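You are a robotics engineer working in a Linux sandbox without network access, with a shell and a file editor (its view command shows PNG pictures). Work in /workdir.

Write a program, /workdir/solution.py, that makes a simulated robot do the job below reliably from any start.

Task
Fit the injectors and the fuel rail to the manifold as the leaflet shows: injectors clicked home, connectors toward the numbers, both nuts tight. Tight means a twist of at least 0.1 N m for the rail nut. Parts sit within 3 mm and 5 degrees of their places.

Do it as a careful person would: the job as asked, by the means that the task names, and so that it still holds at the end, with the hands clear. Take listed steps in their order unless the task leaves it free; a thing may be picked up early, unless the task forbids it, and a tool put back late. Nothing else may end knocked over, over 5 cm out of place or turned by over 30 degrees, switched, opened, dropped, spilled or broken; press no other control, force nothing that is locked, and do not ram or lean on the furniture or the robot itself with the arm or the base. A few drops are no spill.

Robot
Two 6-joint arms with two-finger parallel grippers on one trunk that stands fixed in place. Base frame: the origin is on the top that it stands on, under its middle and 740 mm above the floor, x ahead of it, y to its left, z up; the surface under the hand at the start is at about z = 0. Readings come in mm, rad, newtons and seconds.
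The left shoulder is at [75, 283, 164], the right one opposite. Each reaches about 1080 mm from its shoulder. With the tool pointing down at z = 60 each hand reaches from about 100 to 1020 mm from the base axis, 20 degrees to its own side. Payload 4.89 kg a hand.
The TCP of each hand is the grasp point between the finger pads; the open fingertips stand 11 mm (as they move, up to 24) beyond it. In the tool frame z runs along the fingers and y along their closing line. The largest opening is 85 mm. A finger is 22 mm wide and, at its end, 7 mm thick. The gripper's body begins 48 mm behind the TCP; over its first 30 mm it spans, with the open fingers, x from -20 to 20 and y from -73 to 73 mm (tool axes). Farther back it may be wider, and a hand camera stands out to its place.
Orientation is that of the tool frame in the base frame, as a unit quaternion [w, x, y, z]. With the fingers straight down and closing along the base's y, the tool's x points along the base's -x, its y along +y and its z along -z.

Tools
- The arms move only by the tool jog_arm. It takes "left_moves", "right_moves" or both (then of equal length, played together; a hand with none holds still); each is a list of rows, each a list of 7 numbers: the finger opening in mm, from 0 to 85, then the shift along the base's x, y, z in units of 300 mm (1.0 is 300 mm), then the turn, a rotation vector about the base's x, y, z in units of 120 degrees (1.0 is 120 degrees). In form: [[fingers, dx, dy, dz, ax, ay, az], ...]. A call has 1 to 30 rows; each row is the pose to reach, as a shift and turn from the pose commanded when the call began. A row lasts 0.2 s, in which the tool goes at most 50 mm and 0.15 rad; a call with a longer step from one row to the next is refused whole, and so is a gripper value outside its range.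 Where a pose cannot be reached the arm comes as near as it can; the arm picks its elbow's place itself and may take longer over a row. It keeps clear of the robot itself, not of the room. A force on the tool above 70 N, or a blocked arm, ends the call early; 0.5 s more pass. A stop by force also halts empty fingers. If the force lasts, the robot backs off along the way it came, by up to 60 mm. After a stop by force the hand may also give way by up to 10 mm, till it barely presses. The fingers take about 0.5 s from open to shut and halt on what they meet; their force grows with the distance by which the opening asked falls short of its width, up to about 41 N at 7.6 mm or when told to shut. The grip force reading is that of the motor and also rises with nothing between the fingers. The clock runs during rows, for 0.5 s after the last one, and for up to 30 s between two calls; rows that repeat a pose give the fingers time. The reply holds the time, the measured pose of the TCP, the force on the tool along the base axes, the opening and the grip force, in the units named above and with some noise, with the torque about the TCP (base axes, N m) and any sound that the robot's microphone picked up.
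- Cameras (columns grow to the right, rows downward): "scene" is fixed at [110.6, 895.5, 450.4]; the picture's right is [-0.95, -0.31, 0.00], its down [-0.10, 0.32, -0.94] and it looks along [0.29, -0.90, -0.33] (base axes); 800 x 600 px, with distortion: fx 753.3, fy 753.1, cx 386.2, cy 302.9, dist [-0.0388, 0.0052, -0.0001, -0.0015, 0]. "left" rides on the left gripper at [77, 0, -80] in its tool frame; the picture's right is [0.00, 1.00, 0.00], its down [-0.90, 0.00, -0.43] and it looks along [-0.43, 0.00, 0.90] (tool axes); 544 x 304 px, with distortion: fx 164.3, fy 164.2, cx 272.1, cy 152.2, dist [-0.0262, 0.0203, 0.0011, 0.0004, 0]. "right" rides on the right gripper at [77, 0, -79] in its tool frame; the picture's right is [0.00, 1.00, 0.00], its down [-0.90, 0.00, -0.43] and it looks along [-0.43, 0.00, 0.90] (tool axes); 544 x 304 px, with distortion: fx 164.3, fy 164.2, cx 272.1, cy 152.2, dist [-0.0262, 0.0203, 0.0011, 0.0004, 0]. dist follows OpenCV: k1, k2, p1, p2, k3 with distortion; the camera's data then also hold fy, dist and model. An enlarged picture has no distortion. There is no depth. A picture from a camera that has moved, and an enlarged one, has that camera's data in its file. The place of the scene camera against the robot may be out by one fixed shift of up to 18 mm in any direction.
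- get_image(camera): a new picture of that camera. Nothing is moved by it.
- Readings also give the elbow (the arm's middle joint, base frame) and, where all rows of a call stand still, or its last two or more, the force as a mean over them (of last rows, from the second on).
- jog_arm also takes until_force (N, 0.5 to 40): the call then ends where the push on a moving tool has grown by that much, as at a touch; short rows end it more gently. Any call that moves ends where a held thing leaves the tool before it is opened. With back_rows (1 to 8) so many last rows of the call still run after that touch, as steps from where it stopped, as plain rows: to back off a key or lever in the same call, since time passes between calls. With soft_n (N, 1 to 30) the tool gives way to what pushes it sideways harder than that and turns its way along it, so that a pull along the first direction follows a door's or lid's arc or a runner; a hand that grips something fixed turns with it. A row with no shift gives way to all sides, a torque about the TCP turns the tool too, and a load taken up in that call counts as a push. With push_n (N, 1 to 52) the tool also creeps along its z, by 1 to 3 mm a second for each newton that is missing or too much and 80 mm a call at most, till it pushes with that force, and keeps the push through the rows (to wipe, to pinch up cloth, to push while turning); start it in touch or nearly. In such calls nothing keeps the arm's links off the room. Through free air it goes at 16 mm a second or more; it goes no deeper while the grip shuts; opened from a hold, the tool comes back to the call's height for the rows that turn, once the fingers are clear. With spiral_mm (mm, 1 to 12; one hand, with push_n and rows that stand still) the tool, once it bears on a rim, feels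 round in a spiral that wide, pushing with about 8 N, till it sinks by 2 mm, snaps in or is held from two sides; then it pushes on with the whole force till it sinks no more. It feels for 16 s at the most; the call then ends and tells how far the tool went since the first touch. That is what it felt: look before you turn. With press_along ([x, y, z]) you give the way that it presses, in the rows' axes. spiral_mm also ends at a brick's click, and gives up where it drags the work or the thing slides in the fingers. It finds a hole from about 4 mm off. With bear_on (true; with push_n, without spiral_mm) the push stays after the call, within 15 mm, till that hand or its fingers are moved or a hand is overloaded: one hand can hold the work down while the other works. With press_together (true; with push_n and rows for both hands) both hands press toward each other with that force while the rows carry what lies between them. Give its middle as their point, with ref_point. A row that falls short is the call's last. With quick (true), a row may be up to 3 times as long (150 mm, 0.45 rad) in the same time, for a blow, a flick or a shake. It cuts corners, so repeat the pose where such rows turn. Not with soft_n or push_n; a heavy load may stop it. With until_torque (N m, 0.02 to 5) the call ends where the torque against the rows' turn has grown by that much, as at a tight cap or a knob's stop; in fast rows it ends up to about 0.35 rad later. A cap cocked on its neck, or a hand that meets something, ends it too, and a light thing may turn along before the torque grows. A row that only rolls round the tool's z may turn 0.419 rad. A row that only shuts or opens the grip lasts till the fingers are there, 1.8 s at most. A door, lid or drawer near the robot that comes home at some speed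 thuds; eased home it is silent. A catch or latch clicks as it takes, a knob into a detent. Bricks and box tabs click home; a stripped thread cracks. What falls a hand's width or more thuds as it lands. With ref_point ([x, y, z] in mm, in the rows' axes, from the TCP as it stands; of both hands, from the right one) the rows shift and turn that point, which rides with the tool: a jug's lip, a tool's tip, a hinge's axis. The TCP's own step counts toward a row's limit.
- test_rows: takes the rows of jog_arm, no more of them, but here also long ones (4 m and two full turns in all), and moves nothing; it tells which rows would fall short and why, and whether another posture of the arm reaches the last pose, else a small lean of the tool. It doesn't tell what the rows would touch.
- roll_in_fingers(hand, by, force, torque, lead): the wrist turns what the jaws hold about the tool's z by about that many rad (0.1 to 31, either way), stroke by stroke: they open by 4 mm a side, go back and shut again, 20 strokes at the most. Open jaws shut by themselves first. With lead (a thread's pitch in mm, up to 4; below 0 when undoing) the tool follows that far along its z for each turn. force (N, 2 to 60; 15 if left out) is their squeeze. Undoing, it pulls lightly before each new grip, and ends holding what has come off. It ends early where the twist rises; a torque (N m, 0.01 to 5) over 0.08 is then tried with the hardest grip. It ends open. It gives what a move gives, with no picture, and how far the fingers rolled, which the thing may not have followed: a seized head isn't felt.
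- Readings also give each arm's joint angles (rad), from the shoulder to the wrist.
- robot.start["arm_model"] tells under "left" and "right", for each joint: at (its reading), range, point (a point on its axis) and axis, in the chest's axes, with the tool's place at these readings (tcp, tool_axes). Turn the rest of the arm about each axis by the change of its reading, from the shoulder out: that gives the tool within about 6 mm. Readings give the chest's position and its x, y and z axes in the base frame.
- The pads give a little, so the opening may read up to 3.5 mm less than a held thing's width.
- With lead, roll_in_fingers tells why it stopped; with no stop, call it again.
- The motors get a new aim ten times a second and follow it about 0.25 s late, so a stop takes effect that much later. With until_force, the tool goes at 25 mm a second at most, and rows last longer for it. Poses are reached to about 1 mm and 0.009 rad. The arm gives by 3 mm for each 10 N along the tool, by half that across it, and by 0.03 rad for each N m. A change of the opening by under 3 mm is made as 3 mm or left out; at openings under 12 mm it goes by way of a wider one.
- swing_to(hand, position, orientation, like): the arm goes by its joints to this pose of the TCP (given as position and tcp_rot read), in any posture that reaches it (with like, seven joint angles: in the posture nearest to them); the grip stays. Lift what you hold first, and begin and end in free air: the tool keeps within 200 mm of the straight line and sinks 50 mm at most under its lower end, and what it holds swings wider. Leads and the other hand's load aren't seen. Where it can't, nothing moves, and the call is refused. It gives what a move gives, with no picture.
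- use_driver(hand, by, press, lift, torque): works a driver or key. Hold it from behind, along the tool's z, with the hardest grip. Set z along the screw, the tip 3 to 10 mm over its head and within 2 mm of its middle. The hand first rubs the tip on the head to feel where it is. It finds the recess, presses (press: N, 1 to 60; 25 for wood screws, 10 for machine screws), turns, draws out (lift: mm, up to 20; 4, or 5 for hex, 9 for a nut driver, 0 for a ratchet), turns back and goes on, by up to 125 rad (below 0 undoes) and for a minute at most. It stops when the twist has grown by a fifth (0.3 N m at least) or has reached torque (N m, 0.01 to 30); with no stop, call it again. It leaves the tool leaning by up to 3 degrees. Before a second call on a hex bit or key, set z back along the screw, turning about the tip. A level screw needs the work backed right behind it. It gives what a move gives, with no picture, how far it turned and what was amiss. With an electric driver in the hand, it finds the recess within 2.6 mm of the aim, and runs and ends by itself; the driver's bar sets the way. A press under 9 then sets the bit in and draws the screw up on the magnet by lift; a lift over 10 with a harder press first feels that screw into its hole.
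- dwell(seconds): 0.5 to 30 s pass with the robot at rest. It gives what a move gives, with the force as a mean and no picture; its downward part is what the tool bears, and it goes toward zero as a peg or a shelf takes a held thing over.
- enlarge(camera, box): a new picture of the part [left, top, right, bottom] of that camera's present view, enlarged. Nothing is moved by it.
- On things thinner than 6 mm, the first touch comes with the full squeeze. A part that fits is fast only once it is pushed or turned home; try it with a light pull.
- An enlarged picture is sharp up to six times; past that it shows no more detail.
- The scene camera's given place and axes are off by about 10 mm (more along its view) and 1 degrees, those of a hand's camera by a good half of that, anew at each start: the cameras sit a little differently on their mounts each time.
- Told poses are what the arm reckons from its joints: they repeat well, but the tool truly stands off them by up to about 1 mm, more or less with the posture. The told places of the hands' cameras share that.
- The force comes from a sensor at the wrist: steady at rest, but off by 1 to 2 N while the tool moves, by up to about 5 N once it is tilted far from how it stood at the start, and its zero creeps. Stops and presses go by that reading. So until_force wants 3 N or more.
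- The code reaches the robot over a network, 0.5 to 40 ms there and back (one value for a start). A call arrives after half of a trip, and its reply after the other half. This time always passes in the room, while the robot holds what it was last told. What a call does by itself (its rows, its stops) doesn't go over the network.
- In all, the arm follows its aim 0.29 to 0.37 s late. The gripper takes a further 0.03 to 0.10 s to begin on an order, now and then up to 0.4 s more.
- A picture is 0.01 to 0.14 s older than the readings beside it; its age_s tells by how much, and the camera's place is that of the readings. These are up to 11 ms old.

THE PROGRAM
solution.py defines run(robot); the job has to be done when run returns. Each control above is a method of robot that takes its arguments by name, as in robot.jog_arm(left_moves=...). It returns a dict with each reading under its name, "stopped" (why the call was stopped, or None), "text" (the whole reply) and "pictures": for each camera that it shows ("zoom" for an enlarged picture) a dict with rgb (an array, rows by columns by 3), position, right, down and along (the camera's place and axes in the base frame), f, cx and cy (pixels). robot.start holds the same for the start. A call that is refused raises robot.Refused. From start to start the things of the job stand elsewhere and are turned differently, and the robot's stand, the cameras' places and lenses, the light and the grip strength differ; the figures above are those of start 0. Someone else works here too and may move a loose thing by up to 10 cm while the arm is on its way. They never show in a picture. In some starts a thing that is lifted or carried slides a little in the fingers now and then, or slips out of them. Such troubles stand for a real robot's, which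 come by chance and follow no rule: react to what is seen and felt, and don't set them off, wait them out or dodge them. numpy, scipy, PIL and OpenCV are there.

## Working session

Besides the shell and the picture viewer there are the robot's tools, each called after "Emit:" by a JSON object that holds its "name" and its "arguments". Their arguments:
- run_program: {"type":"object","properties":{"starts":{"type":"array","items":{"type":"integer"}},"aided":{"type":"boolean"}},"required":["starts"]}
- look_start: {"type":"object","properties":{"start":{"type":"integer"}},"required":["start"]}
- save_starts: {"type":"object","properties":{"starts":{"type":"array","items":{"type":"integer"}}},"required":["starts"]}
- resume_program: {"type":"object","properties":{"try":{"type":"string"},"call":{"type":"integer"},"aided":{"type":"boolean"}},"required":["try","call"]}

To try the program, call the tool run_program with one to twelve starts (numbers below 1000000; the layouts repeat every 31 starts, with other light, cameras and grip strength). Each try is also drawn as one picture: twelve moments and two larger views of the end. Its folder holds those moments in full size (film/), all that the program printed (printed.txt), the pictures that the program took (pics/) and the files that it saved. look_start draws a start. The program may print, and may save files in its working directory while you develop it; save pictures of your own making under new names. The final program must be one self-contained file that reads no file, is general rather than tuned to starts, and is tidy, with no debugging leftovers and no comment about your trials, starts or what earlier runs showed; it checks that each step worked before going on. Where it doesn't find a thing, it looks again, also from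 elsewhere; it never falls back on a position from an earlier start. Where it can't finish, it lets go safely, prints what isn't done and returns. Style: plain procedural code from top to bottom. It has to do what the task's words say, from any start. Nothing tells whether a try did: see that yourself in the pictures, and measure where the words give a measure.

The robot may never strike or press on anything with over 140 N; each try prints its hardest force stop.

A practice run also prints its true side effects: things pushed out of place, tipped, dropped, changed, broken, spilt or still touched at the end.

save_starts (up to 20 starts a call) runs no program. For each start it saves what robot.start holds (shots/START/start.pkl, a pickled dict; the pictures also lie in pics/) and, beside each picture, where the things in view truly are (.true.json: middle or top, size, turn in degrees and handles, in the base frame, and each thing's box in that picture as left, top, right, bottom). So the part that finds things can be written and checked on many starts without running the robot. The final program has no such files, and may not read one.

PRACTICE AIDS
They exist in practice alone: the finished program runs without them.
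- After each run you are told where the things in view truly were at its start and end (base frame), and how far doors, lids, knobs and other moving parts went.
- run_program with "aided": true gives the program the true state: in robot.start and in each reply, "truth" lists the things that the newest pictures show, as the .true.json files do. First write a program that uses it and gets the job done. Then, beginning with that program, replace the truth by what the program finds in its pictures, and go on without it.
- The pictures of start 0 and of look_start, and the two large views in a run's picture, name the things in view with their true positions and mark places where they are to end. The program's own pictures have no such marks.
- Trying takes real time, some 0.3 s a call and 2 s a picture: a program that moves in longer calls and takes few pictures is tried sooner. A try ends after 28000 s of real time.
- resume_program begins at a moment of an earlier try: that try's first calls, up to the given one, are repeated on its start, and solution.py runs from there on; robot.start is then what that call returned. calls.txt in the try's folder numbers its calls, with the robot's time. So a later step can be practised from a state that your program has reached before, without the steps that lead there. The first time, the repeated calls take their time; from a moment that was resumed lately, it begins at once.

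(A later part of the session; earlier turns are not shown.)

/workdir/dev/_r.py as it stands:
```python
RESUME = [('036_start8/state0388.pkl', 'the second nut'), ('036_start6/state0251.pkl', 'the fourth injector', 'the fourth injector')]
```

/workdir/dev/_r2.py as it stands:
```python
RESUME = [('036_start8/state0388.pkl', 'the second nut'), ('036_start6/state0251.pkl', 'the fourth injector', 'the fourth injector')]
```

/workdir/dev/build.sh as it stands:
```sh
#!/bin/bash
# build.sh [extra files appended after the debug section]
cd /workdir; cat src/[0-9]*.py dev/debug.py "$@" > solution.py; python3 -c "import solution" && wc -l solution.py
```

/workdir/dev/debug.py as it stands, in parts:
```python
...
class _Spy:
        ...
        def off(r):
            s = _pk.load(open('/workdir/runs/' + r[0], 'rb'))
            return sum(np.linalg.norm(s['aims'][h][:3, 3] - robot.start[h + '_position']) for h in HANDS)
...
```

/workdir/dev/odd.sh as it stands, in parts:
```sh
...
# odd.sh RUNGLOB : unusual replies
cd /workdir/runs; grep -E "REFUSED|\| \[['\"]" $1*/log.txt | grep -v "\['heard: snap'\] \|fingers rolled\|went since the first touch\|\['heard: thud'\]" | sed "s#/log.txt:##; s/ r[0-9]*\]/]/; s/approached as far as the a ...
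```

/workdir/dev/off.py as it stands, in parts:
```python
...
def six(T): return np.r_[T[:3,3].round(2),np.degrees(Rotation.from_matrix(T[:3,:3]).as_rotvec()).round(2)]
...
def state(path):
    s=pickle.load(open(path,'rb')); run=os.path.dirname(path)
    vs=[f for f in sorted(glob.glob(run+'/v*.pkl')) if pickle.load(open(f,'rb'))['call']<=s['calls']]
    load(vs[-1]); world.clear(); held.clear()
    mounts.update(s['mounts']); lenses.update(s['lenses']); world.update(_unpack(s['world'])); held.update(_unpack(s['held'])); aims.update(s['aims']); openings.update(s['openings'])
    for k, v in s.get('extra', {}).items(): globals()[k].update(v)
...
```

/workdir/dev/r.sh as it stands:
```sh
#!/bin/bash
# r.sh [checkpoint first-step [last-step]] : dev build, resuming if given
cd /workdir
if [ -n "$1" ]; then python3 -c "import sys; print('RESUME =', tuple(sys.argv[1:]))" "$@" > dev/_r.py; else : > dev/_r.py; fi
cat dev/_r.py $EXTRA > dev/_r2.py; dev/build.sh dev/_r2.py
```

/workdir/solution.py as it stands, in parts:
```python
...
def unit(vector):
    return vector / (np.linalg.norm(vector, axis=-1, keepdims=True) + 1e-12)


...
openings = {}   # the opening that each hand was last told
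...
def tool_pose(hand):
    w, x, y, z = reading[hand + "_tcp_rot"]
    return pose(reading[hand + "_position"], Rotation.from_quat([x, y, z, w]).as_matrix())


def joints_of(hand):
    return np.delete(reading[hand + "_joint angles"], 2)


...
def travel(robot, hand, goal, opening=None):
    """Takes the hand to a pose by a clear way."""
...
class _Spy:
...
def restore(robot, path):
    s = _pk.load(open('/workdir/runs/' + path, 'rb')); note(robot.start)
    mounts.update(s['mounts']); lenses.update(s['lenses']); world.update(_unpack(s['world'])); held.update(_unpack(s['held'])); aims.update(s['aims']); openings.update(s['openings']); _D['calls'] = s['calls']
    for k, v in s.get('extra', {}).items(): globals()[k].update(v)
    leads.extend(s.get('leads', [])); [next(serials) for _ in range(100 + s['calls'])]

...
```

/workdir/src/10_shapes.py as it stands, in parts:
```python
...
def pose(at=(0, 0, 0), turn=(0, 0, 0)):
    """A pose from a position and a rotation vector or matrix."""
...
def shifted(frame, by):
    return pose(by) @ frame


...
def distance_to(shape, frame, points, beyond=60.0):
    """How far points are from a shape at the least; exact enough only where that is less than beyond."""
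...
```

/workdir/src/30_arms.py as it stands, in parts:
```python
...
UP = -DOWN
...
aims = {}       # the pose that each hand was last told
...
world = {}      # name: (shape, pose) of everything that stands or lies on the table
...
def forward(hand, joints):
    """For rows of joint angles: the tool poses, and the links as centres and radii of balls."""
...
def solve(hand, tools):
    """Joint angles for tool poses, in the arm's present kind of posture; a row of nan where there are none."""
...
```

```bash
cd /workdir; cat src/30_arms.py
```

```text
# ---------------------------------------------------------------- the arms and what is around them

HANDS = ("left", "right")
OTHER = {"left": "right", "right": "left"}
# The left arm is the mirror image of the right one.
MIRROR = {"left": np.array([1.0, -1.0, 1.0]), "right": np.ones(3)}
SHOULDER = np.array([60.0, -420.0, 164.0])
UPPER_ARM, FOREARM, SIDESTEP, WRIST, HAND = 425.0, 392.0, 134.0, 100.0, 242.0
LOWEST = np.array([-2.9, -1.6, 0.2, -1.1, 0.25, -2.99])
HIGHEST = np.array([2.9, 1.9, 2.74, 4.7, 2.89, 2.99])
DOWNWARD = np.diag([-1.0, 1.0, -1.0])
DOWN = np.array([0.0, 0.0, -1.0])
UP = -DOWN
GIVE = 0.3      # how far the arm gives along the tool, for each newton

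reading = {}    # the robot's newest readings
aims = {}       # the pose that each hand was last told
openings = {}   # the opening that each hand was last told
world = {}      # name: (shape, pose) of everything that stands or lies on the table
held = {}       # hand: (shape, pose in the tool frame)
leads = []      # poses near which a part has gone missing


class Trouble(Exception):
    """A step did not work."""


class Dropped(Exception):
    """A part has left the fingers."""


def tool_pose(hand):
    w, x, y, z = reading[hand + "_tcp_rot"]
    return pose(reading[hand + "_position"], Rotation.from_quat([x, y, z, w]).as_matrix())


def joints_of(hand):
    return np.delete(reading[hand + "_joint angles"], 2)


def width_of(hand):
    return int(np.clip(round(reading[hand + "_opening"]), 0, 85))


def forward(hand, joints):
    """For rows of joint angles: the tool poses, and the links as centres and radii of balls."""
    q = np.atleast_2d(joints).T
    ahead = np.stack([np.cos(q[0]), np.sin(q[0]), 0 * q[0]], 1)
    side = np.cross(UP, ahead)
    pitch = q[1] + q[2] - q[3]
    turn = Rotation.from_euler("ZYX", np.stack([q[0], pitch, np.pi / 2 - q[4]], 1))
    axes = (turn * Rotation.from_rotvec(np.outer(q[5], DOWN))).as_matrix() @ DOWNWARD
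    link, tool_z = turn.apply([1, 0, 0]), axes[:, :, 2]
    hub = SHOULDER + 0 * ahead
    root = hub + 138 * side
    elbow = root + UPPER_ARM * (np.sin(q[1])[:, None] * ahead + np.outer(np.cos(q[1]), UP))
    wrist1 = elbow - 131 * side + FOREARM * (np.sin(q[1] + q[2])[:, None] * ahead + np.outer(np.cos(q[1] + q[2]), UP))
    wrist2 = wrist1 + 127 * side
    wrist3 = wrist2 + WRIST * link
    limbs = [(hub - 160 * UP, hub - 160 * UP, 77, 1), (hub - 110 * UP, hub + 15 * UP, 62, 5), (hub, root + 20 * side, 62, 5),
             (root, elbow, 53, 13), (elbow + 20 * side, elbow - 125 * side, 61, 5), (elbow - 131 * side, wrist1, 43, 13),
             (wrist1 - 22 * side, wrist2, 44, 6), (wrist2 - 22 * link, wrist3, 44, 5),
             (wrist3 - 22 * tool_z, wrist3 + 50 * tool_z, 43, 3)]
    centres = np.concatenate([np.linspace(start, end, count, axis=1) for start, end, _, count in limbs], 1)
    tools = np.tile(np.eye(4), (len(ahead), 1, 1))
    tools[:, :3, :3] = axes * np.outer(MIRROR[hand], MIRROR[hand])
    tools[:, :3, 3] = (wrist3 + HAND * tool_z) * MIRROR[hand]
    return tools, centres * MIRROR[hand], np.repeat([limb[2] for limb in limbs], [limb[3] for limb in limbs])


# The balls of forward() by the part of the arm.
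UPPER, LOWER, MOVING, WRISTS = slice(0, 24), slice(29, 42), slice(11, None), slice(42, None)
# The robot keeps farther off its joints' housings than their size would ask.
HALO = np.repeat([12, 22, 20, 28, 8, 22, 20, 2, 12, 0], [1, 5, 5, 2, 9, 2, 5, 13, 6, 8])


def solve(hand, tools):
    """Joint angles for tool poses, in the arm's present kind of posture; a row of nan where there are none."""
    tools = np.reshape(tools, (-1, 4, 4))
    axes = tools[:, :3, :3] * np.outer(MIRROR[hand], MIRROR[hand])
    wrist = tools[:, :3, 3] * MIRROR[hand] - HAND * axes[:, :, 2] - SHOULDER
    with np.errstate(invalid="ignore"):
        reach = np.sqrt(wrist[:, 0] ** 2 + wrist[:, 1] ** 2 - SIDESTEP ** 2)
        swing = np.arctan2(wrist[:, 1], wrist[:, 0]) - np.arctan2(SIDESTEP, reach)
        rest = Rotation.from_rotvec(np.outer(np.nan_to_num(swing), DOWN)).as_matrix() @ axes @ DOWNWARD
        pitch = np.arctan2(rest[:, 0, 2], rest[:, 2, 2])
        ahead, up = reach - WRIST * np.cos(pitch), wrist[:, 2] + WRIST * np.sin(pitch)
        elbow = np.arccos((ahead ** 2 + up ** 2 - UPPER_ARM ** 2 - FOREARM ** 2) / (2 * UPPER_ARM * FOREARM))
        lean = np.arctan2(ahead, up) - np.arctan2(FOREARM * np.sin(elbow), UPPER_ARM + FOREARM * np.cos(elbow))
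        joints = np.stack([swing, lean, elbow, lean + elbow - pitch, np.arccos(-rest[:, 1, 2].clip(-1, 1)),
                           -np.arctan2(rest[:, 1, 0], rest[:, 1, 1])], 1)
        joints = (joints - LOWEST) % (2 * np.pi) + LOWEST
        joints[~(joints <= HIGHEST).all(1)] = np.nan
    return joints


def ball_gaps(points, radii, centres, sizes):
    """For each row of points, its least distance from a row of balls."""
    squares = (points ** 2).sum(-1)[:, :, None] + (centres ** 2).sum(-1)[:, None] - 2 * points @ np.swapaxes(centres, 1, 2)
    return (np.sqrt(np.maximum(squares, 0)) - np.reshape(radii, (-1, 1)) - sizes).min((1, 2))


def clearance(hand, joints, opening, skip=(), other=None, loads=None):
    """For rows of joint angles, the least room between the arm with its load and everything else.

    other gives the joints and the opening of the other arm, loads what the hands hold; both as now if left out.
    """
    loads = held if loads is None else loads
    tools, centres, radii = forward(hand, joints)
    local = gripper_cloud(opening)
    margins = np.clip(-local[:, 2] / 20, 0, 5)
    if hand in loads:
        carried = place(loads[hand][1], cloud(loads[hand][0]))
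        local, margins = np.vstack([local, carried]), np.append(margins, np.zeros(len(carried)))
    tips = local @ np.swapaxes(tools[:, :3, :3], 1, 2) + tools[:, None, :3, 3]
    points = np.concatenate([centres[:, MOVING], tips], 1)
    sizes = np.append(radii[MOVING] + 4, margins)
    other_joints, other_opening = other or (joints_of(OTHER[hand]), width_of(OTHER[hand]))
    other_tools, other_centres, _ = forward(OTHER[hand], other_joints)
    things = [thing for name, thing in world.items() if name not in skip]
    things.append((gripper_shape(other_opening), other_tools[0]))
    if OTHER[hand] in loads:
        things.append((loads[OTHER[hand]][0], other_tools[0] @ loads[OTHER[hand]][1]))
    room = [(points[..., 2] - sizes).min(1), (840 - abs(points[..., 1]) - sizes).min(1),
            (points[..., 0] + 450 - sizes).min(1)]
    room += [(distance_to(shape, frame, points, sizes + 20) - sizes).min(1) for shape, frame in things]
    radii = radii + HALO
    other_tips = place(other_tools[0], gripper_cloud(other_opening)[::3])[None]
    room += [ball_gaps(points, np.append(radii[MOVING], margins), other_centres, radii) - 8,
             ball_gaps(centres, radii, other_tips, 8),
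             ball_gaps(tips, margins, centres[:, UPPER], radii[UPPER]) - 5,
             ball_gaps(tips, margins, centres[:, LOWER], radii[LOWER]),
             ball_gaps(centres[:, WRISTS], radii[WRISTS], centres[:, :6], radii[:6]) - 5]
    return np.minimum(np.min(room, 0), 20.0)


def between(hand, start, end, step=18.0):
    """Joint angles from start to end, so that no part of the arm goes much over a step at a time."""
    rough = np.linspace(start, end, 6)
    tools, centres, _ = forward(hand, rough)
    spots = np.concatenate([centres, tools[:, None, :3, 3]], 1)
    spin = abs(end[5] - start[5]) * (170 if hand in held and held[hand][0] is RAIL else 100)
    length = np.linalg.norm(np.diff(spots, axis=0), axis=2).max(1).sum() + spin
    return np.linspace(start, end, int(length / step) + 2)


def route(hand, goal, opening):
    """A clear way through joint space from where the arm is, as a list of corners; None if there is none."""
    start = joints_of(hand)
    ends = np.array([start, goal])
    end_spots = forward(hand, ends)[0][:, :3, 3]
    end_room = clearance(hand, ends, opening)

    def is_clear(a, b):
        way = between(hand, a, b)
        for part in (way[2::5], np.delete(way, np.s_[2::5], 0)):
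            if len(part):
                away = np.linalg.norm(forward(hand, part)[0][:, None, :3, 3] - end_spots, axis=2)
                need = np.minimum((end_room - 1.5 + 0.15 * away).min(1), 15)
                if (clearance(hand, part, opening) < need).any():
                    return False
        return True

    if is_clear(start, goal):
        return [start, goal]
    chance = np.random.default_rng(0)
    trees = [[[start]], [[goal]]]
    for attempt in range(160):
        own, far = trees[attempt % 2], trees[1 - attempt % 2]
        if attempt < 8:
            branch = own[-1]
            corner = solve(hand, shifted(forward(hand, branch[-1])[0][0], UP * 70))[0]
        else:
            branch = own[chance.integers(len(own))]
            corner = branch[-1] + (far[0][0] - branch[-1]) * chance.uniform(0, 0.7, 6) + chance.normal(0, 0.1 + attempt / 400, 6)
            corner = corner.clip(LOWEST, HIGHEST)
        if np.isnan(corner).any() or clearance(hand, corner, opening)[0] < 15 or not is_clear(branch[-1], corner):
            continue
        own.append(branch + [corner])
        for meeting in sorted(far, key=lambda way: np.linalg.norm(way[-1] - corner))[:3]:
            if is_clear(corner, meeting[-1]):
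                way = own[-1] + meeting[::-1]
                return way if attempt % 2 == 0 else way[::-1]
    return None


# ---------------------------------------------------------------- moving


def note(reply):
    reading.update({key: value for key, value in reply.items() if key != "pictures"})
    return reply


def jog(robot, hand, poses, opening=None, **options):
    """One call through these tool poses; the opening stays as it was told unless one is given."""
    if opening is not None:
        openings[hand] = opening
    rows = [[float(value) for value in (openings[hand], *(goal[:3, 3] - aims[hand][:3, 3]) / 300,
                                        *turn_between(aims[hand], goal) / np.radians(120))] for goal in poses]
    reply = note(robot.jog_arm(**{hand + "_moves": rows}, **options))
    reached = tool_pose(hand)
    far, turned = gap(reached, poses[-1])
    if "push_n" in options:
        aims[hand] = reached @ pose((0, 0, GIVE * options["push_n"] + 2))
    elif reply["stopped"] or far > 2 or turned > 0.025:
        aims[hand] = reached
    else:
        aims[hand] = blend(poses[-1], reached, 0.2)
    for holder in list(held):
        if reading[holder + "_opening"] < 5:
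            leads.append(tool_pose(holder) @ held.pop(holder)[1])
            raise Dropped(f"the part has slipped out of the {holder} hand")
    return reply


def blend(start, end, share):
    return pose(start[:3, 3] + share * (end[:3, 3] - start[:3, 3]),
                pose(turn=share * turn_between(start, end))[:3, :3] @ start[:3, :3])


def line(start, end, step=20.0):
    far, turned = gap(start, end)
    count = int(max(far / step, turned / 0.1)) + 1
    return [blend(start, end, (k + 1) / count) for k in range(count)]


def follow(robot, hand, poses, opening=None, **options):
    """Goes through poses in as many calls as they need; raises Trouble where the hand doesn't get there."""
    while poses:
        count = 1
        while count < min(len(poses), 30) and gap(aims[hand], poses[count])[1] < 2.5:
            count += 1
        reply = jog(robot, hand, poses[:count], opening, **options)
        if not reply["stopped"] and 2 < gap(tool_pose(hand), poses[count - 1])[0] < 20:
            reply = jog(robot, hand, line(aims[hand], poses[count - 1]), opening, **options)
        far, turned = gap(tool_pose(hand), poses[count - 1])
        if reply["stopped"] or far > 5 or turned > 0.05:
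            raise Trouble(f"the {hand} hand stopped short: {reply['stopped']}")
        poses = poses[count:]


def straight(robot, hand, goal, opening=None, step=20.0, **options):
    follow(robot, hand, line(aims[hand], goal, step), opening, **options)


def travel(robot, hand, goal, opening=None):
    """Takes the hand to a pose by a clear way."""
    joints = solve(hand, goal)[0]
    if opening is not None and hand not in held:
        width = max(opening, width_of(hand))
    else:
        width = width_of(hand)
    corners = None if np.isnan(joints).any() else route(hand, joints, int(width))
    if corners is None:
        raise Trouble(f"no clear way for the {hand} arm")
    way = np.concatenate([between(hand, a, b, 6.0) for a, b in zip(corners, corners[1:])])
    tools = forward(hand, way)[0]
    tools[0], tools[-1] = aims[hand], goal
    poses, last = [], 0
    for k in range(1, len(way)):
        far, turned = gap(tools[last], tools[k])
        if k - 1 > last and (far > 46 or turned > 0.14 or abs(way[k] - way[last]).max() > 0.2):
            last = k - 1
            poses.append(tools[last])
    follow(robot, hand, poses + [goal, goal], opening)


def set_fingers(robot, hand, opening, rows=2):
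    aim = aims[hand]
    jog(robot, hand, [aim] * rows, opening)
    aims[hand] = aim


def parked(hand, swing=-0.7):
    """A compact posture above the table's side."""
    return np.array([swing, -0.35, 1.5, 1.15, np.pi / 2, 0.0])


def withdraw(robot, hand):
    """Takes a hand to its own side of the table's middle."""
    tools = np.array([level(240, -160 * MIRROR[hand][1], yaw, 240) @ pose(turn=DOWNWARD) for yaw in np.arange(8) * np.pi / 4])
    costs = np.nan_to_num(np.linalg.norm(solve(hand, tools) - joints_of(hand), axis=1), nan=99)
    travel(robot, hand, tools[costs.argmin()])


def park(robot, hand, swing=-0.7):
    joints = parked(hand, swing)
    if abs(joints_of(hand) - joints).max() > 0.05:
        try:
            travel(robot, hand, forward(hand, joints)[0][0])
        except Trouble:
            withdraw(robot, OTHER[hand])
            travel(robot, hand, forward(hand, joints)[0][0])
```

```bash
cd /workdir; grep -l "leant on\|arm was blocked" runs/0[2-3]*/log.txt; grep -h "leant on\|arm was blocked" runs/0[2-3]*/log.txt | cut -c1-260; echo; for f in runs/0[2-3]*/log.txt; do awk -v f=$f '/ grip (left|right)/{g=$0} /held thing left the tool/{print f; print "    " substr(g,1,110); print "    " substr($0,1,70)}' $f; done | sed 's/runs\///; s/\/log.txt//' | paste - - - | sed 's/  */ /g' | cut -c1-220
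```

```text
runs/022_start4/log.txt
runs/023_start16/log.txt
runs/037_start8/log.txt
[c202 t420 r428]    jog_arm right {} |  | ['the right wrist leant on something, up to 4 N'] [408.5, 39.3, 203.9] F [-0.5, -2.2, -1.1] M [0.17, 0.06, -0.39] op 30.0 0.1
[c73 t155 r199]    jog_arm right {} |  | ['the right wrist leant on something, up to 13 N'] [318.3, -62.5, 189.0] F [-2.9, -4.1, -0.7] M [-0.01, -0.04, -0.39] op 30.0 0.0
[c536 t1247 r953]    jog_arm right {'until_force': 5} | stopped in row 11 (right hand): the arm was blocked (forearm on something o | ['the right forearm leant on something, up to 101 N', 'hardest press of base, trunk or arm so far: 98 N', 'stops so far: 1'] [

021_start1	 [c75 t157 r140] grip right -0.7 0.6 [ -1.79 16.54 -16.83 74.27 -66.65 73.52] 32	 [c80 t164 r150] jog_arm right {} | stopped in row 19 (right hand): 
021_start1	 [c92 t199 r174] grip right -1.5 1.2 [ -1.48 16.58 -17. 65.5 71.61 -65.52] 32	 [c108 t229 r207] jog_arm left {} | stopped in row 11 (left hand): t
021_start1	 [c294 t590 r565] grip right -0.7 0.5 [ 0. -0. 35.17 -127.28 -127.28 -0. ] 40	 [c299 t597 r575] jog_arm right {} | stopped in row 12 (right hand):
022_start5	 [c96 t190 r190] grip left -0.7 0.4 [ -1.62 16.56 -16.96 65.24 71.94 -65.08] 32	 [c100 t196 r196] jog_arm left {} | stopped in row 5 (left hand): th
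022_start5	 [c187 t347 r347] grip left -0.7 0.3 [ -1.45 16.58 -17.01 65.56 71.54 -65.61] 32	 [c192 t354 r354] jog_arm left {} | stopped in row 6 (left hand): th
022_start8	 [c168 t312 r323] grip left -0.7 0.5 [ -1.31 16.59 -16.85 72.99 -67.47 72.32] 32	 [c184 t341 r357] jog_arm right {} | stopped in row 18 (right hand):
022_start8	 [c232 t426 r435] grip right -0.7 0.2 [ -0. 0. 35.17 127.28 -127.28 0. ] 40	 [c236 t432 r441] jog_arm right {} | stopped in row 5 (right hand): 
023_start13	 [c147 t294 r329] grip left -0.7 0.4 [ -1.02 16.61 -16.88 72.17 -67.87 71.66] 32	 [c151 t300 r335] jog_arm left {} | stopped in row 5 (left hand): th
023_start13	 [c162 t320 r353] grip left -0.7 0.3 [ -1.78 16.55 -16.88 74.1 -66.56 73.57] 32	 [c167 t328 r361] jog_arm left {} | stopped in row 6 (left hand): th
023_start14	 [c182 t388 r486] grip right 0.1 8.2 [ 5.6 21.42 -16.7 59.04 -76.05 57.86] 25	 [c187 t397 r498] jog_arm right {} | stopped in row 19 (right hand):
025_start1	 [c60 t143 r174] grip left -0.7 9.6 [ -1.35 16.69 32.16 73.09 -67.4 72.42] 26	 [c64 t152 r181] jog_arm left {} | stopped in row 5 (left hand): the
025_start16	 [c60 t131 r142] grip right -0.7 3.4 [ 4.73 -15.96 -22.84 -57.33 -76.77 -56.76] 32	 [c65 t139 r153] jog_arm right {} | stopped in row 17 (right hand): 
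027_start18	 [c308 t672 r459] grip right -0.7 20.1 [ 0. -134.9 7.83 0.28 0.28 -90. ] 40	 [c312 t677 r465] jog_arm right {} | stopped in row 5 (right hand): 
027_start18	 [c361 t858 r648] grip right -0.7 3.0 [ 0. 0.07 7.83 0.2 0.2 -90. ] 40	 [c365 t864 r653] jog_arm right {} | stopped in row 5 (right hand): 
027_start18	 [c381 t932 r715] grip right -0.7 3.1 [ 0. 0. 7.83 0.01 0.01 -90. ] 40	 [c385 t938 r721] jog_arm right {} | stopped in row 5 (right hand): 
036_start14	 [c111 t260 r319] grip left -0.7 0.5 [ -1.83 16.54 -16.82 74.41 -66.61 73.6 ] 32	 [c127 t289 r348] jog_arm right {} | stopped in row 7 (right hand): 
036_start14	 [c140 t323 r375] grip right -0.7 0.4 [ -1.19 16.6 -16.91 66.47 71.42 -66.1 ] 32	 [c144 t329 r380] jog_arm right {} | stopped in row 6 (right hand): 
036_start14	 [c155 t348 r397] grip right -0.7 0.4 [ -1.72 -16.55 -16.98 -64.94 72.04 64.86] 32	 [c159 t354 r402] jog_arm right {} | stopped in row 5 (right hand): 
036_start8	 [c363 t856 r883] grip right -0.7 0.4 [ 0. -0. 28.25 -90. -155.88 -0. ] 28	 [c368 t864 r893] jog_arm right {} | stopped in row 12 (right hand):
037_start8	 [c420 t973 r728] grip right -0.7 0.6 [-19.03 2.55 12.86 119.51 -7.98 126.82] 30	 [c425 t980 r739] jog_arm right {} | stopped in row 14 (right hand):
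037_start8	 [c488 t1140 r866] grip left -1.5 8.3 [-19.65 1.75 7.62 103.45 -4.6 142.17] 30	 [c493 t1148 r874] jog_arm left {} | stopped in row 5 (left hand): t
037_start8	 [c595 t1386 r1060] grip right -0.7 0.2 [ -16.91 -8.96 12.12 -105.62 -26.24 -116.49] 30	 [c599 t1392 r1065] jog_arm right {} | stopped in row 5 (right hand)
```

```bash
cd /workdir; grep "^\[c536" runs/037_start8/log.txt | cut -c1-900; ls runs/037_start8/state*; sed -n 70,201p src/10_shapes.py; cat dev/off.py
```

```text
[c536 t1247 r953]    jog_arm right {'until_force': 5} | stopped in row 11 (right hand): the arm was blocked (forearm on something o | ['the right forearm leant on something, up to 101 N', 'hardest press of base, trunk or arm so far: 98 N', 'stops so far: 1'] [583.0, -307.4, 53.0] F [0.7, 2.2, -2.4] M [0.14, -0.2, -0.31] op 14.7 38.4
[c536 t1251 r953]    off right [ 32.59   0.28 -12.28  -0.33   0.12  -0.27] F [0.7, 2.2, -2.4]
runs/037_start8/state0410.pkl
runs/037_start8/state0425.pkl
runs/037_start8/state0458.pkl
runs/037_start8/state0464.pkl
runs/037_start8/state0473.pkl
runs/037_start8/state0493.pkl
runs/037_start8/state0538.pkl
runs/037_start8/state0543.pkl
runs/037_start8/state0558.pkl
runs/037_start8/state0563.pkl
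runs/037_start8/state0599.pkl
runs/037_start8/state0650.pkl
runs/037_start8/state0660.pkl
runs/037_start8/state0668.pkl
    for a, others in enumerate(hull.neighbors):
        for corner, b in enumerate(others):
            normal_a, normal_b = hull.equations[a, :3], hull.equations[b, :3]
            if a < b and normal_a @ normal_b < 0.9999:
                edges.append([*points[np.delete(hull.simplices[a], corner)], normal_a, normal_b])
    return {"points": points, "planes": np.unique(hull.equations.round(5), axis=0),
            "edges": np.array(edges), "cue": cue, "solid": True}


def box(xs, ys, zs, cue="any", frame=np.eye(4)):
    return piece(place(frame, list(itertools.product(xs, ys, zs))), cue)


def lathe(profile, cue="any", frame=np.eye(4), sides=20):
    """A round piece about z from pairs of height and radius."""
    angles = np.arange(sides) * 2 * np.pi / sides
    return piece(place(frame, [(r * np.cos(a), r * np.sin(a), z) for z, r in profile for a in angles]), cue)


def hole(x, y, z, radius, facing=1):
    """The rim of a hole in a level face."""
    rim = lathe([(z - facing, radius), (z, radius)], frame=pose((x, y, 0)))
    edges = rim["edges"][(abs(rim["edges"][:, :2, 2] - z) < 0.1).all(1)]
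    edges[:, 2:] = [(0, 0, facing), (0, 0, -facing)]
    return dict(rim, edges=edges, solid=False)


ALONG_X = pose(turn=(0, np.pi / 2, 0))
ALONG_Y = pose(turn=(-np.pi / 2, 0, 0))

# Manifold: the origin is on the table under the middle of the bores, the numbers face along -x.
BORES = (114.0, 38.0, -38.0, -114.0)
BORE_TOP = 52.0
STUDS = ((35.5, 76.0), (35.5, -76.0))
POST_TOP, STUD_TOP = 125.8, 146.6
MANIFOLD = [box((-30.2, 97.5), (-164.2, 164.2), (0, 8.2)), box((61.8, 72.3), (-146.8, 146.8), (8, 68.2))]
for y in BORES:
    MANIFOLD += [box((-15.8, 14), (y - 15.4, y + 15.4), (8, BORE_TOP - 0.4)), hole(0, y, BORE_TOP - 0.4, 8.6),
                 lathe([(14, 19), (82, 19)], frame=shifted(ALONG_X, (0, y, 32)))]
for x, y in STUDS:
    MANIFOLD += [lathe([(8, 9.1), (POST_TOP, 9.1)], frame=pose((x, y, 0))),
                 lathe([(POST_TOP, 3.8), (STUD_TOP, 3.8)], frame=pose((x, y, 0)))]
for x, y in itertools.product((-20.4, 84.4), (-155, 155)):
    MANIFOLD.append(lathe([(8, 5.6), (11.6, 5.6)], frame=pose((x, y, 0)), sides=12))

# Injector: z runs from the nozzle to the inlet, the connector points along x.
INJECTOR = [lathe([(-38, 4.9), (-36.8, 6), (-19.7, 6)]),
            lathe([(-19.7, 9.5), (-4.2, 9.5)]),
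            lathe([(-4.2, 10), (15.5, 10), (19.8, 5.9)], "orange"),
            lathe([(19.8, 5.8), (35, 5.8), (37.5, 4.7)]),
            lathe([(-33, 6.05), (-32.3, 6.7), (-31.5, 6.9), (-30.7, 6.7), (-30, 6.05)], "green"),
            lathe([(29, 5.85), (29.7, 6.6), (30.5, 6.8), (31.3, 6.6), (32, 5.85)], "green"),
            box((-18, 0), (-8, 8), (-5.2, 5.2), "orange", pose((22.1, 0, 9.4), (0, -0.36, 0)))]

# Rail: the origin is under the middle of its cups, the tabs point along x.
RAIL_TOP = 33.2
RAIL_ENDS = np.array([(0, -153.7, 24), (0, 143.3, 24)])
RAIL = [piece([(side * x, y, z) for side in (-1, 1) for y in (-140, 140)
               for x, z in ((7.8, 15), (9, 16.2), (9, 31.8), (7.8, 33))]),
        lathe([(-167.5, 4.4), (-140, 4.4)], "brass", shifted(ALONG_Y, (0, 0, 24)), 10),
        lathe([(140, 6.4), (146.6, 6.4)], "brass", shifted(ALONG_Y, (0, 0, 24)), 10)]
for y in BORES:
    RAIL.append(lathe([(0, 11.5), (15, 11.5)], frame=pose((0, y, 0)), sides=12))
for x, y in STUDS:
    RAIL += [box((8, 48.8), (y - 12, y + 12), (30.5, RAIL_TOP)), hole(x, y, RAIL_TOP, 4.6)]

# Nut: the origin is under its flange, two corners lie on x.
NUT_TOP = 14.0
NUT = [lathe([(0, 9), (0.8, 9), (2.5, 6.5)], "brass"), lathe([(1, 7.5), (NUT_TOP, 7.5)], sides=6),
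       hole(0, 0, NUT_TOP, 4.2), hole(0, 0, 0, 4.2, facing=-1)]

RACK = [box((-60, 60), (-60, 60), (0, 24))] + [hole(x, y, 24, 7.5) for x in (-36, 36) for y in (-36, 36)]

# Leaflet: the origin is under the middle of its front edge; the board leans back along x.
LEAFLET = [piece([(x, y, z) for y in (-210, 210) for x, z in ((0, 9), (1, 0), (155, 263), (152, 265))]),
           piece([(x, y, z) for y in (-210, 210) for x, z in ((4, 0), (193, 0), (156, 260))], None)]

MAST = [lathe([(0, 54), (100, 54)], sides=12), box((-115, 78), (-29, 29), (95, 127)),
        lathe([(0, 24), (900, 24)], frame=pose((10, 0, 100), (0, -0.27, 0)), sides=8)]


def fingertip(opening):
    """How far the fingertips stand beyond the TCP."""
    return np.sqrt(57.15 ** 2 - (opening / 2 - 6) ** 2) - 32.9


@functools.lru_cache(None)
def gripper_shape(opening):
    half, tip = opening / 2, fingertip(opening)
    elbow = np.interp(opening, (0, 30, 85), (62, 68, 72))
    shape = [box((-20, 20), (-42, 42), (-98, -48)), lathe([(-190, 39), (-98, 39)], sides=10),
             box((-55, 99), (-16, 16), (-125, -81))]
    for side in (-1, 1):
        shape += [box((-11, 11), (side * half, side * (half + 7)), (tip - 38, tip)),
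                  box((-8, 8), (side * (half + 7), side * (half + 14)), (tip - 40, tip - 6)),
                  piece([(x, side * y, z) for width, y, z in
                         ((14, half + 1, tip - 39), (14, half + 14, tip - 37), (14, half + 33, tip - 44),
                          (20, elbow, -70), (20, elbow, -90), (20, 8, -80), (20, half + 1, tip - 50))
                         for x in (-width, width)])]
    return shape


def cloud(shape, spacing=9.0):
    """Points along the edges of a shape."""
    points = [np.linspace(start, end, int(np.linalg.norm(end - start) / spacing) + 2)
              for part in shape if part["solid"] for start, end, _, _ in part["edges"]]
    points = np.concatenate(points)
    corners = np.concatenate([part["points"] for part in shape if part["solid"] and len(part["points"]) < 30] + [points[:1]])
    return np.vstack([corners, points[np.unique((points / spacing * 1.5).round(), axis=0, return_index=True)[1]]])


@functools.lru_cache(None)
def gripper_cloud(opening):
    shape = gripper_shape(opening)
    return np.vstack([cloud(shape), cloud(shape[3::3], 4.0)])


def distance_to(shape, frame, points, beyond=60.0):
    """How far points are from a shape at the least; exact enough only where that is less than beyond."""
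    parts = [part for part in shape if part["solid"]]
    corners = np.concatenate([part["points"] for part in parts])
    local = place(inverse(frame), points)
    result = np.maximum(corners.min(0) - local, local - corners.max(0)).max(-1)
    near = result < beyond
    if near.any():
        planes = np.concatenate([part["planes"] for part in parts]).astype(np.float32)
        firsts = np.cumsum([0] + [len(part["planes"]) for part in parts[:-1]])
        outside = planes[:, :3] @ local[near].T.astype(np.float32) + planes[:, 3:]
        result[near] = np.min([block.max(0) for block in np.split(outside, firsts[1:])], 0)
    return result


import sys, glob, pickle, os
exec(''.join(open(f).read() for f in sorted(glob.glob('/workdir/src/[0-9]*.py'))))
np.set_printoptions(suppress=True,linewidth=200,precision=2)
def _unpack(things): return {k: (globals()[s] if isinstance(s, str) else s, T) for k, (s, T) in things.items()}
def load(f, skip=(), state=True):
    z=pickle.load(open(f,'rb'))
    if state:
        mounts.update(z['mounts']); reading.clear(); reading.update(z['reading']); world.clear(); world.update(_unpack(z['world'])); held.clear(); held.update(_unpack(z['held']))
    if skip=='all': skip=list(world)
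    if skip=='loose': skip=[n for n in world if n.startswith('loose') or n in('rail','rack')]
    cover=cover_of(skip)
    v=make_view(z['picture'],z['hand'],cover); v['rgb']=z['picture']['rgb']; v['z']=z; v['file']=f
    return v
def overlay(v,items,sc=2,label=None):
    im=cv2.resize(v['rgb'][:,:,::-1],None,fx=sc,fy=sc,interpolation=cv2.INTER_CUBIC)
    for shape,T in items:
        try: P,px,n,c=outline(shape,T,v); o,w=seek_edges(v,px,n,c,2)
        except Exception as e: continue
        for p,oo,ww in zip(px,o,w):
            cv2.circle(im,tuple(((p+.5)*sc*16-8).round().astype(int)),int(10*sc),(0,255,0) if ww>.5 and abs(oo)<1.3 else (0,0,255),-1,cv2.LINE_AA,4)
    if label: cv2.putText(im,label,(4,14),cv2.FONT_HERSHEY_SIMPLEX,.45,(0,0,0),3); cv2.putText(im,label,(4,14),cv2.FONT_HERSHEY_SIMPLEX,.45,(0,255,255),1)
    return im
def sheet(ims,cols,out='pics/a.png'):
    H=max(i.shape[0] for i in ims); W=max(i.shape[1] for i in ims); rows=(len(ims)+cols-1)//cols
    o=np.zeros((rows*H,cols*W,3),np.uint8)
    for k,i in enumerate(ims):
        r,c=divmod(k,cols); o[r*H:r*H+i.shape[0],c*W:c*W+i.shape[1]]=i
    cv2.imwrite('/workdir/'+out,o)
def six(T): return np.r_[T[:3,3].round(2),np.degrees(Rotation.from_matrix(T[:3,:3]).as_rotvec()).round(2)]
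def fits(run):
    out=[]
    with open(run+'/fits.pkl','rb') as f:
        while True:
            try: out.append(pickle.load(f))
            except EOFError: return out
def state(path):
    s=pickle.load(open(path,'rb')); run=os.path.dirname(path)
    vs=[f for f in sorted(glob.glob(run+'/v*.pkl')) if pickle.load(open(f,'rb'))['call']<=s['calls']]
    load(vs[-1]); world.clear(); held.clear()
    mounts.update(s['mounts']); lenses.update(s['lenses']); world.update(_unpack(s['world'])); held.update(_unpack(s['held'])); aims.update(s['aims']); openings.update(s['openings'])
    for k, v in s.get('extra', {}).items(): globals()[k].update(v)
def log(*a): print(*a)
def truly(*a): return ''
```

```bash
cd /workdir; cat > dev/t28.py <<'E'
exec(open('/workdir/dev/off.py').read())
state('runs/037_start8/state0538.pkl')
T=aims['right']@pose((0,0,50)); print(six(T))
for dz in (0,-15,-30):
  q=solve('right',shifted(T,UP*dz)); tools,c,r=forward('right',q); print(q)
  print('table',(c[0,:,2]-r).round(0))
  for n,(s,f) in world.items():
    d=distance_to(s,f,c[0],200)-r; print(n,six(f).round(0),d.min().round(1),d.argmin(), c[0,d.argmin()])
print(c[0,24:].round(0))
print(aims['left'])
E
python3 dev/t28.py; sed -n 530,540p runs/037_start8/calls.txt; grep -n "c53[3-6]" runs/037_start8/log.txt | cut -c1-200; ls runs/037_start8/film
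```

```text
[ 582.85 -307.41   53.06 -121.09  -50.2   -83.32]
[[-0.5   0.76  2.47  3.86  0.46  2.25]]
table [-73.  -8.  23.  54.  86. 117. 102. 102. 102. 102. 102. 111. 137. 162. 188. 213. 239. 265. 290. 316. 341. 367. 393. 418. 410. 410. 410. 410. 410. 428. 396. 363. 331. 298. 265. 233. 200. 168. 135.
 103.  70.  38.  37.  37.  37.  37.  37.  37.  24.  42.  60.  78.  96. 105.  92.  79.]
mast [0. 0. 0. 0. 0. 0.] 165.5 10 [ 136.11 -281.54  164.  ]
manifold [336.  31.   0.   0.   0.   0.] 108.1 10 [ 136.11 -281.54  164.  ]
leaflet [573. -17.   0.   0.   0.  -0.] 145.2 24 [ 393.51 -423.03  471.17]
rack [336. 321.   0.   0.   0.  90.] 480.6 10 [ 136.11 -281.54  164.  ]
loose injector 16 [784. 269.  13. -64.  72. -64.] 502.1 14 [ 190.83 -334.44  240.79]
injector 1 [ 336.  145.   72.   -0.   -0. -180.] 354.0 10 [ 136.11 -281.54  164.  ]
injector 4 [ 337.  -83.   72.   -0.   -0. -180.] 135.0 10 [ 136.11 -281.54  164.  ]
injector 2 [ 336.   69.   72.   -0.   -0. -180.] 278.0 10 [ 136.11 -281.54  164.  ]
injector 3 [ 337.   -7.   72.   -0.   -0. -180.] 202.0 10 [ 136.11 -281.54  164.  ]
rail [337.  31.  96.   0.   0.   0.] 130.5 10 [ 136.11 -281.54  164.  ]
nut 1 [372. 107. 130.   0.   0. -19.] 372.8 10 [ 136.11 -281.54  164.  ]
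loose nut 496 [ 591. -300.   35.   -7.   49.   70.] 141.6 55 [ 455.51 -433.45  122.06]
[[-0.5   0.82  2.45  3.91  0.46  2.25]]
table [-73.  -8.  23.  54.  86. 117. 102. 102. 102. 102. 102. 111. 135. 159. 184. 208. 232. 256. 280. 305. 329. 353. 377. 401. 393. 393. 393. 393. 393. 411. 379. 347. 314. 282. 249. 217. 185. 152. 120.
  87.  55.  23.  22.  22.  22.  22.  22.  22.   9.  27.  45.  63.  81.  90.  77.  64.]
mast [0. 0. 0. 0. 0. 0.] 165.5 10 [ 136.11 -281.54  164.  ]
manifold [336.  31.   0.   0.   0.   0.] 108.1 10 [ 136.11 -281.54  164.  ]
leaflet [573. -17.   0.   0.   0.  -0.] 143.6 24 [ 408.09 -431.05  454.35]
rack [336. 321.   0.   0.   0.  90.] 480.6 10 [ 136.11 -281.54  164.  ]
loose injector 16 [784. 269.  13. -64.  72. -64.] 498.5 14 [ 194.47 -336.44  236.59]
injector 1 [ 336.  145.   72.   -0.   -0. -180.] 354.0 10 [ 136.11 -281.54  164.  ]
injector 4 [ 337.  -83.   72.   -0.   -0. -180.] 135.0 10 [ 136.11 -281.54  164.  ]
injector 2 [ 336.   69.   72.   -0.   -0. -180.] 278.0 10 [ 136.11 -281.54  164.  ]
injector 3 [ 337.   -7.   72.   -0.   -0. -180.] 202.0 10 [ 136.11 -281.54  164.  ]
rail [337.  31.  96.   0.   0.   0.] 130.5 10 [ 136.11 -281.54  164.  ]
nut 1 [372. 107. 130.   0.   0. -19.] 372.8 10 [ 136.11 -281.54  164.  ]
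loose nut 496 [ 591. -300.   35.   -7.   49.   70.] 130.7 55 [ 455.51 -433.45  107.06]
[[-0.5   0.87  2.44  3.95  0.46  2.25]]
table [-73.  -8.  23.  54.  86. 117. 102. 102. 102. 102. 102. 111. 134. 157. 179. 202. 225. 248. 270. 293. 316. 339. 361. 384. 376. 376. 376. 376. 376. 394. 362. 330. 297. 265. 233. 201. 169. 136. 104.
  72.  40.   8.   7.   7.   7.   7.   7.   7.  -6.  12.  30.  48.  66.  75.  62.  49.]
mast [0. 0. 0. 0. 0. 0.] 165.5 10 [ 136.11 -281.54  164.  ]
manifold [336.  31.   0.   0.   0.   0.] 108.1 10 [ 136.11 -281.54  164.  ]
leaflet [573. -17.   0.   0.   0.  -0.] 151.0 24 [ 421.54 -438.44  437.02]
rack [336. 321.   0.   0.   0.  90.] 480.6 10 [ 136.11 -281.54  164.  ]
loose injector 16 [784. 269.  13. -64.  72. -64.] 499.9 14 [ 197.83 -338.29  232.26]
injector 1 [ 336.  145.   72.   -0.   -0. -180.] 354.0 10 [ 136.11 -281.54  164.  ]
injector 4 [ 337.  -83.   72.   -0.   -0. -180.] 135.0 10 [ 136.11 -281.54  164.  ]
injector 2 [ 336.   69.   72.   -0.   -0. -180.] 278.0 10 [ 136.11 -281.54  164.  ]
injector 3 [ 337.   -7.   72.   -0.   -0. -180.] 202.0 10 [ 136.11 -281.54  164.  ]
rail [337.  31.  96.   0.   0.   0.] 130.5 10 [ 136.11 -281.54  164.  ]
nut 1 [372. 107. 130.   0.   0. -19.] 372.8 10 [ 136.11 -281.54  164.  ]
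loose nut 496 [ 591. -300.   35.   -7.   49.   70.] 119.9 55 [ 455.51 -433.45   92.06]
[[ 422. -438.  437.]
 [ 404. -470.  437.]
 [ 387. -502.  437.]
 [ 369. -534.  437.]
 [ 352. -566.  437.]
 [ 349. -571.  437.]
 [ 344. -568.  405.]
 [ 339. -565.  373.]
 [ 334. -563.  340.]
 [ 329. -560.  308.]
 [ 325. -557.  276.]
 [ 320. -555.  244.]
 [ 315. -552.  212.]
 [ 310. -549.  179.]
 [ 305. -547.  147.]
 [ 300. -544.  115.]
 [ 295. -541.   83.]
 [ 291. -539.   51.]
 [ 280. -558.   51.]
 [ 294. -532.   51.]
 [ 309. -506.   51.]
 [ 323. -480.   51.]
 [ 337. -454.   51.]
 [ 352. -427.   51.]
 [ 336. -419.   38.]
 [ 358. -431.   56.]
 [ 379. -443.   74.]
 [ 401. -454.   92.]
 [ 422. -466.  110.]
 [ 408. -481.  118.]
 [ 432. -457.  105.]
 [ 456. -433.   92.]]
[[ -0.76  -0.64   0.   384.99]
 [ -0.64   0.76  -0.   518.5 ]
 [  0.    -0.    -1.   481.25]
 [  0.     0.     0.     1.  ]]
530 1235.4 s enlarge
531 1236.7 s jog_arm
532 1239.5 s jog_arm
533 1241.0 s jog_arm
534 1242.9 s jog_arm
535 1247.1 s jog_arm
536 1250.6 s jog_arm
537 1251.9 s jog_arm
538 1252.9 s jog_arm
539 1258.0 s jog_arm
540 1260.6 s jog_arm
43:[c536 t1247 r953]    jog_arm right {'until_force': 5} | stopped in row 11 (right hand): the arm was blocked (forearm on something o | ['the right forearm leant on something, up to 101 N', 'hardest 
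44:[c536 t1251 r953]    off right [ 32.59   0.28 -12.28  -0.33   0.12  -0.27] F [0.7, 2.2, -2.4]
00_0s.png
01_37s.png
02_90s.png
03_143s.png
04_214s.png
05_335s.png
06_467s.png
07_805s.png
08_946s.png
09_1115s.png
10_1373s.png
11_1659s.png
```

```bash
cd /workdir; cat > dev/probe1.py <<'E'

def run(robot):
    print(robot.start['text'])
    robot = _Spy(robot); restore(robot, '037_start8/state0538.pkl')
    aims['right'] = tool_pose('right'); aims['left'] = tool_pose('left'); openings['right'] = 0
    print(joints_of('right'), solve('right', tool_pose('right')))
    r = robot.get_image(camera='scene')
    c = forward('right', joints_of('right'))[1][0]
    print(c[41:])
    for at, to in (((520, -120, 420), (300, -540, 60)), ((620, -250, 250), (300, -540, 60))):
        z = unit(np.array(to, float) - at); 
        for spin in (0, 1, -1, 2, -2, 3):
            y = unit(np.cross(z, UP)); T = pose(at, np.stack([np.cross(y, z), y, z], 1)) @ pose(turn=(0, 0, spin * np.pi / 3)) @ pose(turn=(0, 0.44, 0))
            try:
                travel(robot, 'left', T); robot.get_image(camera='left'); break
            except Trouble as e: print(e)
E
EXTRA= dev/r.sh; cat dev/probe1.py >> solution.py; tail -30 solution.py | head -12
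```

```text
2000 solution.py
            return sum(np.linalg.norm(s['aims'][h][:3, 3] - robot.start[h + '_position']) for h in HANDS)
        RESUME = min(RESUME, key=off)
    if RESUME: restore(robot, RESUME[0])
    else: wake(robot)
    return robot
def remaining(steps):
    if not RESUME: return steps
    names = [s[0] for s in steps]
    return steps[names.index(RESUME[1]):names.index(RESUME[2]) + 1 if len(RESUME) > 2 else None]
_attempt = attempt
def attempt(robot, what, step, *arguments):
    if RESUME and RESUME[1] == what and not _D.get('resumed'):
```

Emit:
{"name": "resume_program", "arguments": {"try": "037_start8", "call": 536, "aided": true}}

```text
start 8: the program ran to its end; ended at 1269 s after 6 calls; force stops 0; side effects: none; picture: runs/038_start8/film.png
truly, at the start (base frame, mm): fuel rail middle [382.0, -344.0, 17.0], turned -164.0 degrees; orange injector middle [215.0, 100.0, 9.0], turned -95.0 degrees; orange injector middle [199.0, -21.0, 9.0], turned 69.0 degrees; orange injector middle [417.0, 207.0, 13.0], turned 87.0 degrees; orange injector middle [458.0, 258.0, 9.0], turned -27.0 degrees; rail nut middle [487.0, -199.0, 7.0], turned 67.0 degrees; rail nut middle [240.0, -155.0, 7.0], turned -96.0 degrees; fuel rail leaflet middle [669.0, -18.0, 133.0], turned -90.0 degrees
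truly, at the end (base frame, mm): fuel rail middle [354.0, 18.0, 113.0], turned -90.0 degrees; orange injector middle [328.0, 68.0, 72.0], turned -90.0 degrees; orange injector middle [328.0, 144.0, 72.0], turned -90.0 degrees; rail nut middle [371.0, 106.0, 137.0], turned -49.0 degrees; fuel rail leaflet middle [669.0, -18.0, 133.0], turned -90.0 degrees
t: 1253.0
left_position: [342.0, 660.2, 483.4]
left_tcp_rot: [-0.329, -0.424, 0.816, -0.215]
left_ft_force: [1.5, 1.1, -0.9]
left_moment: [-0.19, 0.32, -0.13]
left_opening: 60.0
left_grip_force: 0.0
left_joint angles: [-1.07, 0.206, 0.0, 0.993, 0.391, 1.58, -0.11]
left_elbow: [108.2, 493.0, 579.9]
right_position: [529.6, -303.4, 99.9]
right_tcp_rot: [-0.237, 0.718, 0.306, 0.578]
right_ft_force: [0.8, 2.1, -1.5]
right_moment: [0.13, -0.12, -0.26]
right_opening: 0.0
right_grip_force: 29.8
right_joint angles: [-0.618, 0.745, 0.0, 2.634, 3.997, 0.272, 2.194]
right_elbow: [298.8, -581.0, 476.1]
right joints allow a turn about the tool's z of: [0.873, -5.236]
chest position: [0.1, 0.2, 164.1]
chest axes: [[1.0, 0.0, 0.0], [0.0, 1.0, 0.0], [0.0, 0.0, 1.0]]
[-0.62  0.74  2.63  4.    0.27  2.19] [[-0.62  0.75  2.63  4.    0.27  2.19]]
[[ 223.76 -527.83   95.41]
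 [ 211.01 -545.76   95.41]
 [ 228.28 -521.47   95.41]
 [ 245.55 -497.18   95.41]
 [ 262.81 -472.89   95.41]
 [ 280.08 -448.61   95.41]
 [ 297.34 -424.32   95.41]
 [ 282.73 -413.93   82.66]
 [ 302.99 -428.33  100.33]
 [ 323.25 -442.73  118.  ]
 [ 343.51 -457.14  135.68]
 [ 363.77 -471.54  153.35]
 [ 348.7  -486.83  158.17]
 [ 373.36 -461.81  150.28]
 [ 398.02 -436.8   142.4 ]]
no clear way for the left arm
no clear way for the left arm
no clear way for the left arm
no clear way for the left arm
```

```bash
cd /workdir; ls runs/038_start8/pics | tail; python3 - <<'E'
import cv2,glob,numpy as np
fs=sorted(glob.glob('runs/038_start8/pics/*.png'))[-3:]
print(fs)
ims=[cv2.imread(f) for f in fs]
ims=[cv2.resize(i,(800,int(i.shape[0]*800/i.shape[1]))) for i in ims]
H=max(i.shape[0] for i in ims)
o=np.zeros((H+450,1600,3),np.uint8)
o[:ims[0].shape[0],:800]=ims[0]; o[:ims[1].shape[0],800:]=ims[1]; o[H:H+ims[2].shape[0],:800]=ims[2][:450]
cv2.imwrite('pics/a.png',o)
E
```

```text
596_scene.json
596_scene.png
598_left.json
598_left.png
601_left.json
601_left.png
['runs/038_start8/pics/596_scene.png', 'runs/038_start8/pics/598_left.png', 'runs/038_start8/pics/601_left.png']
```

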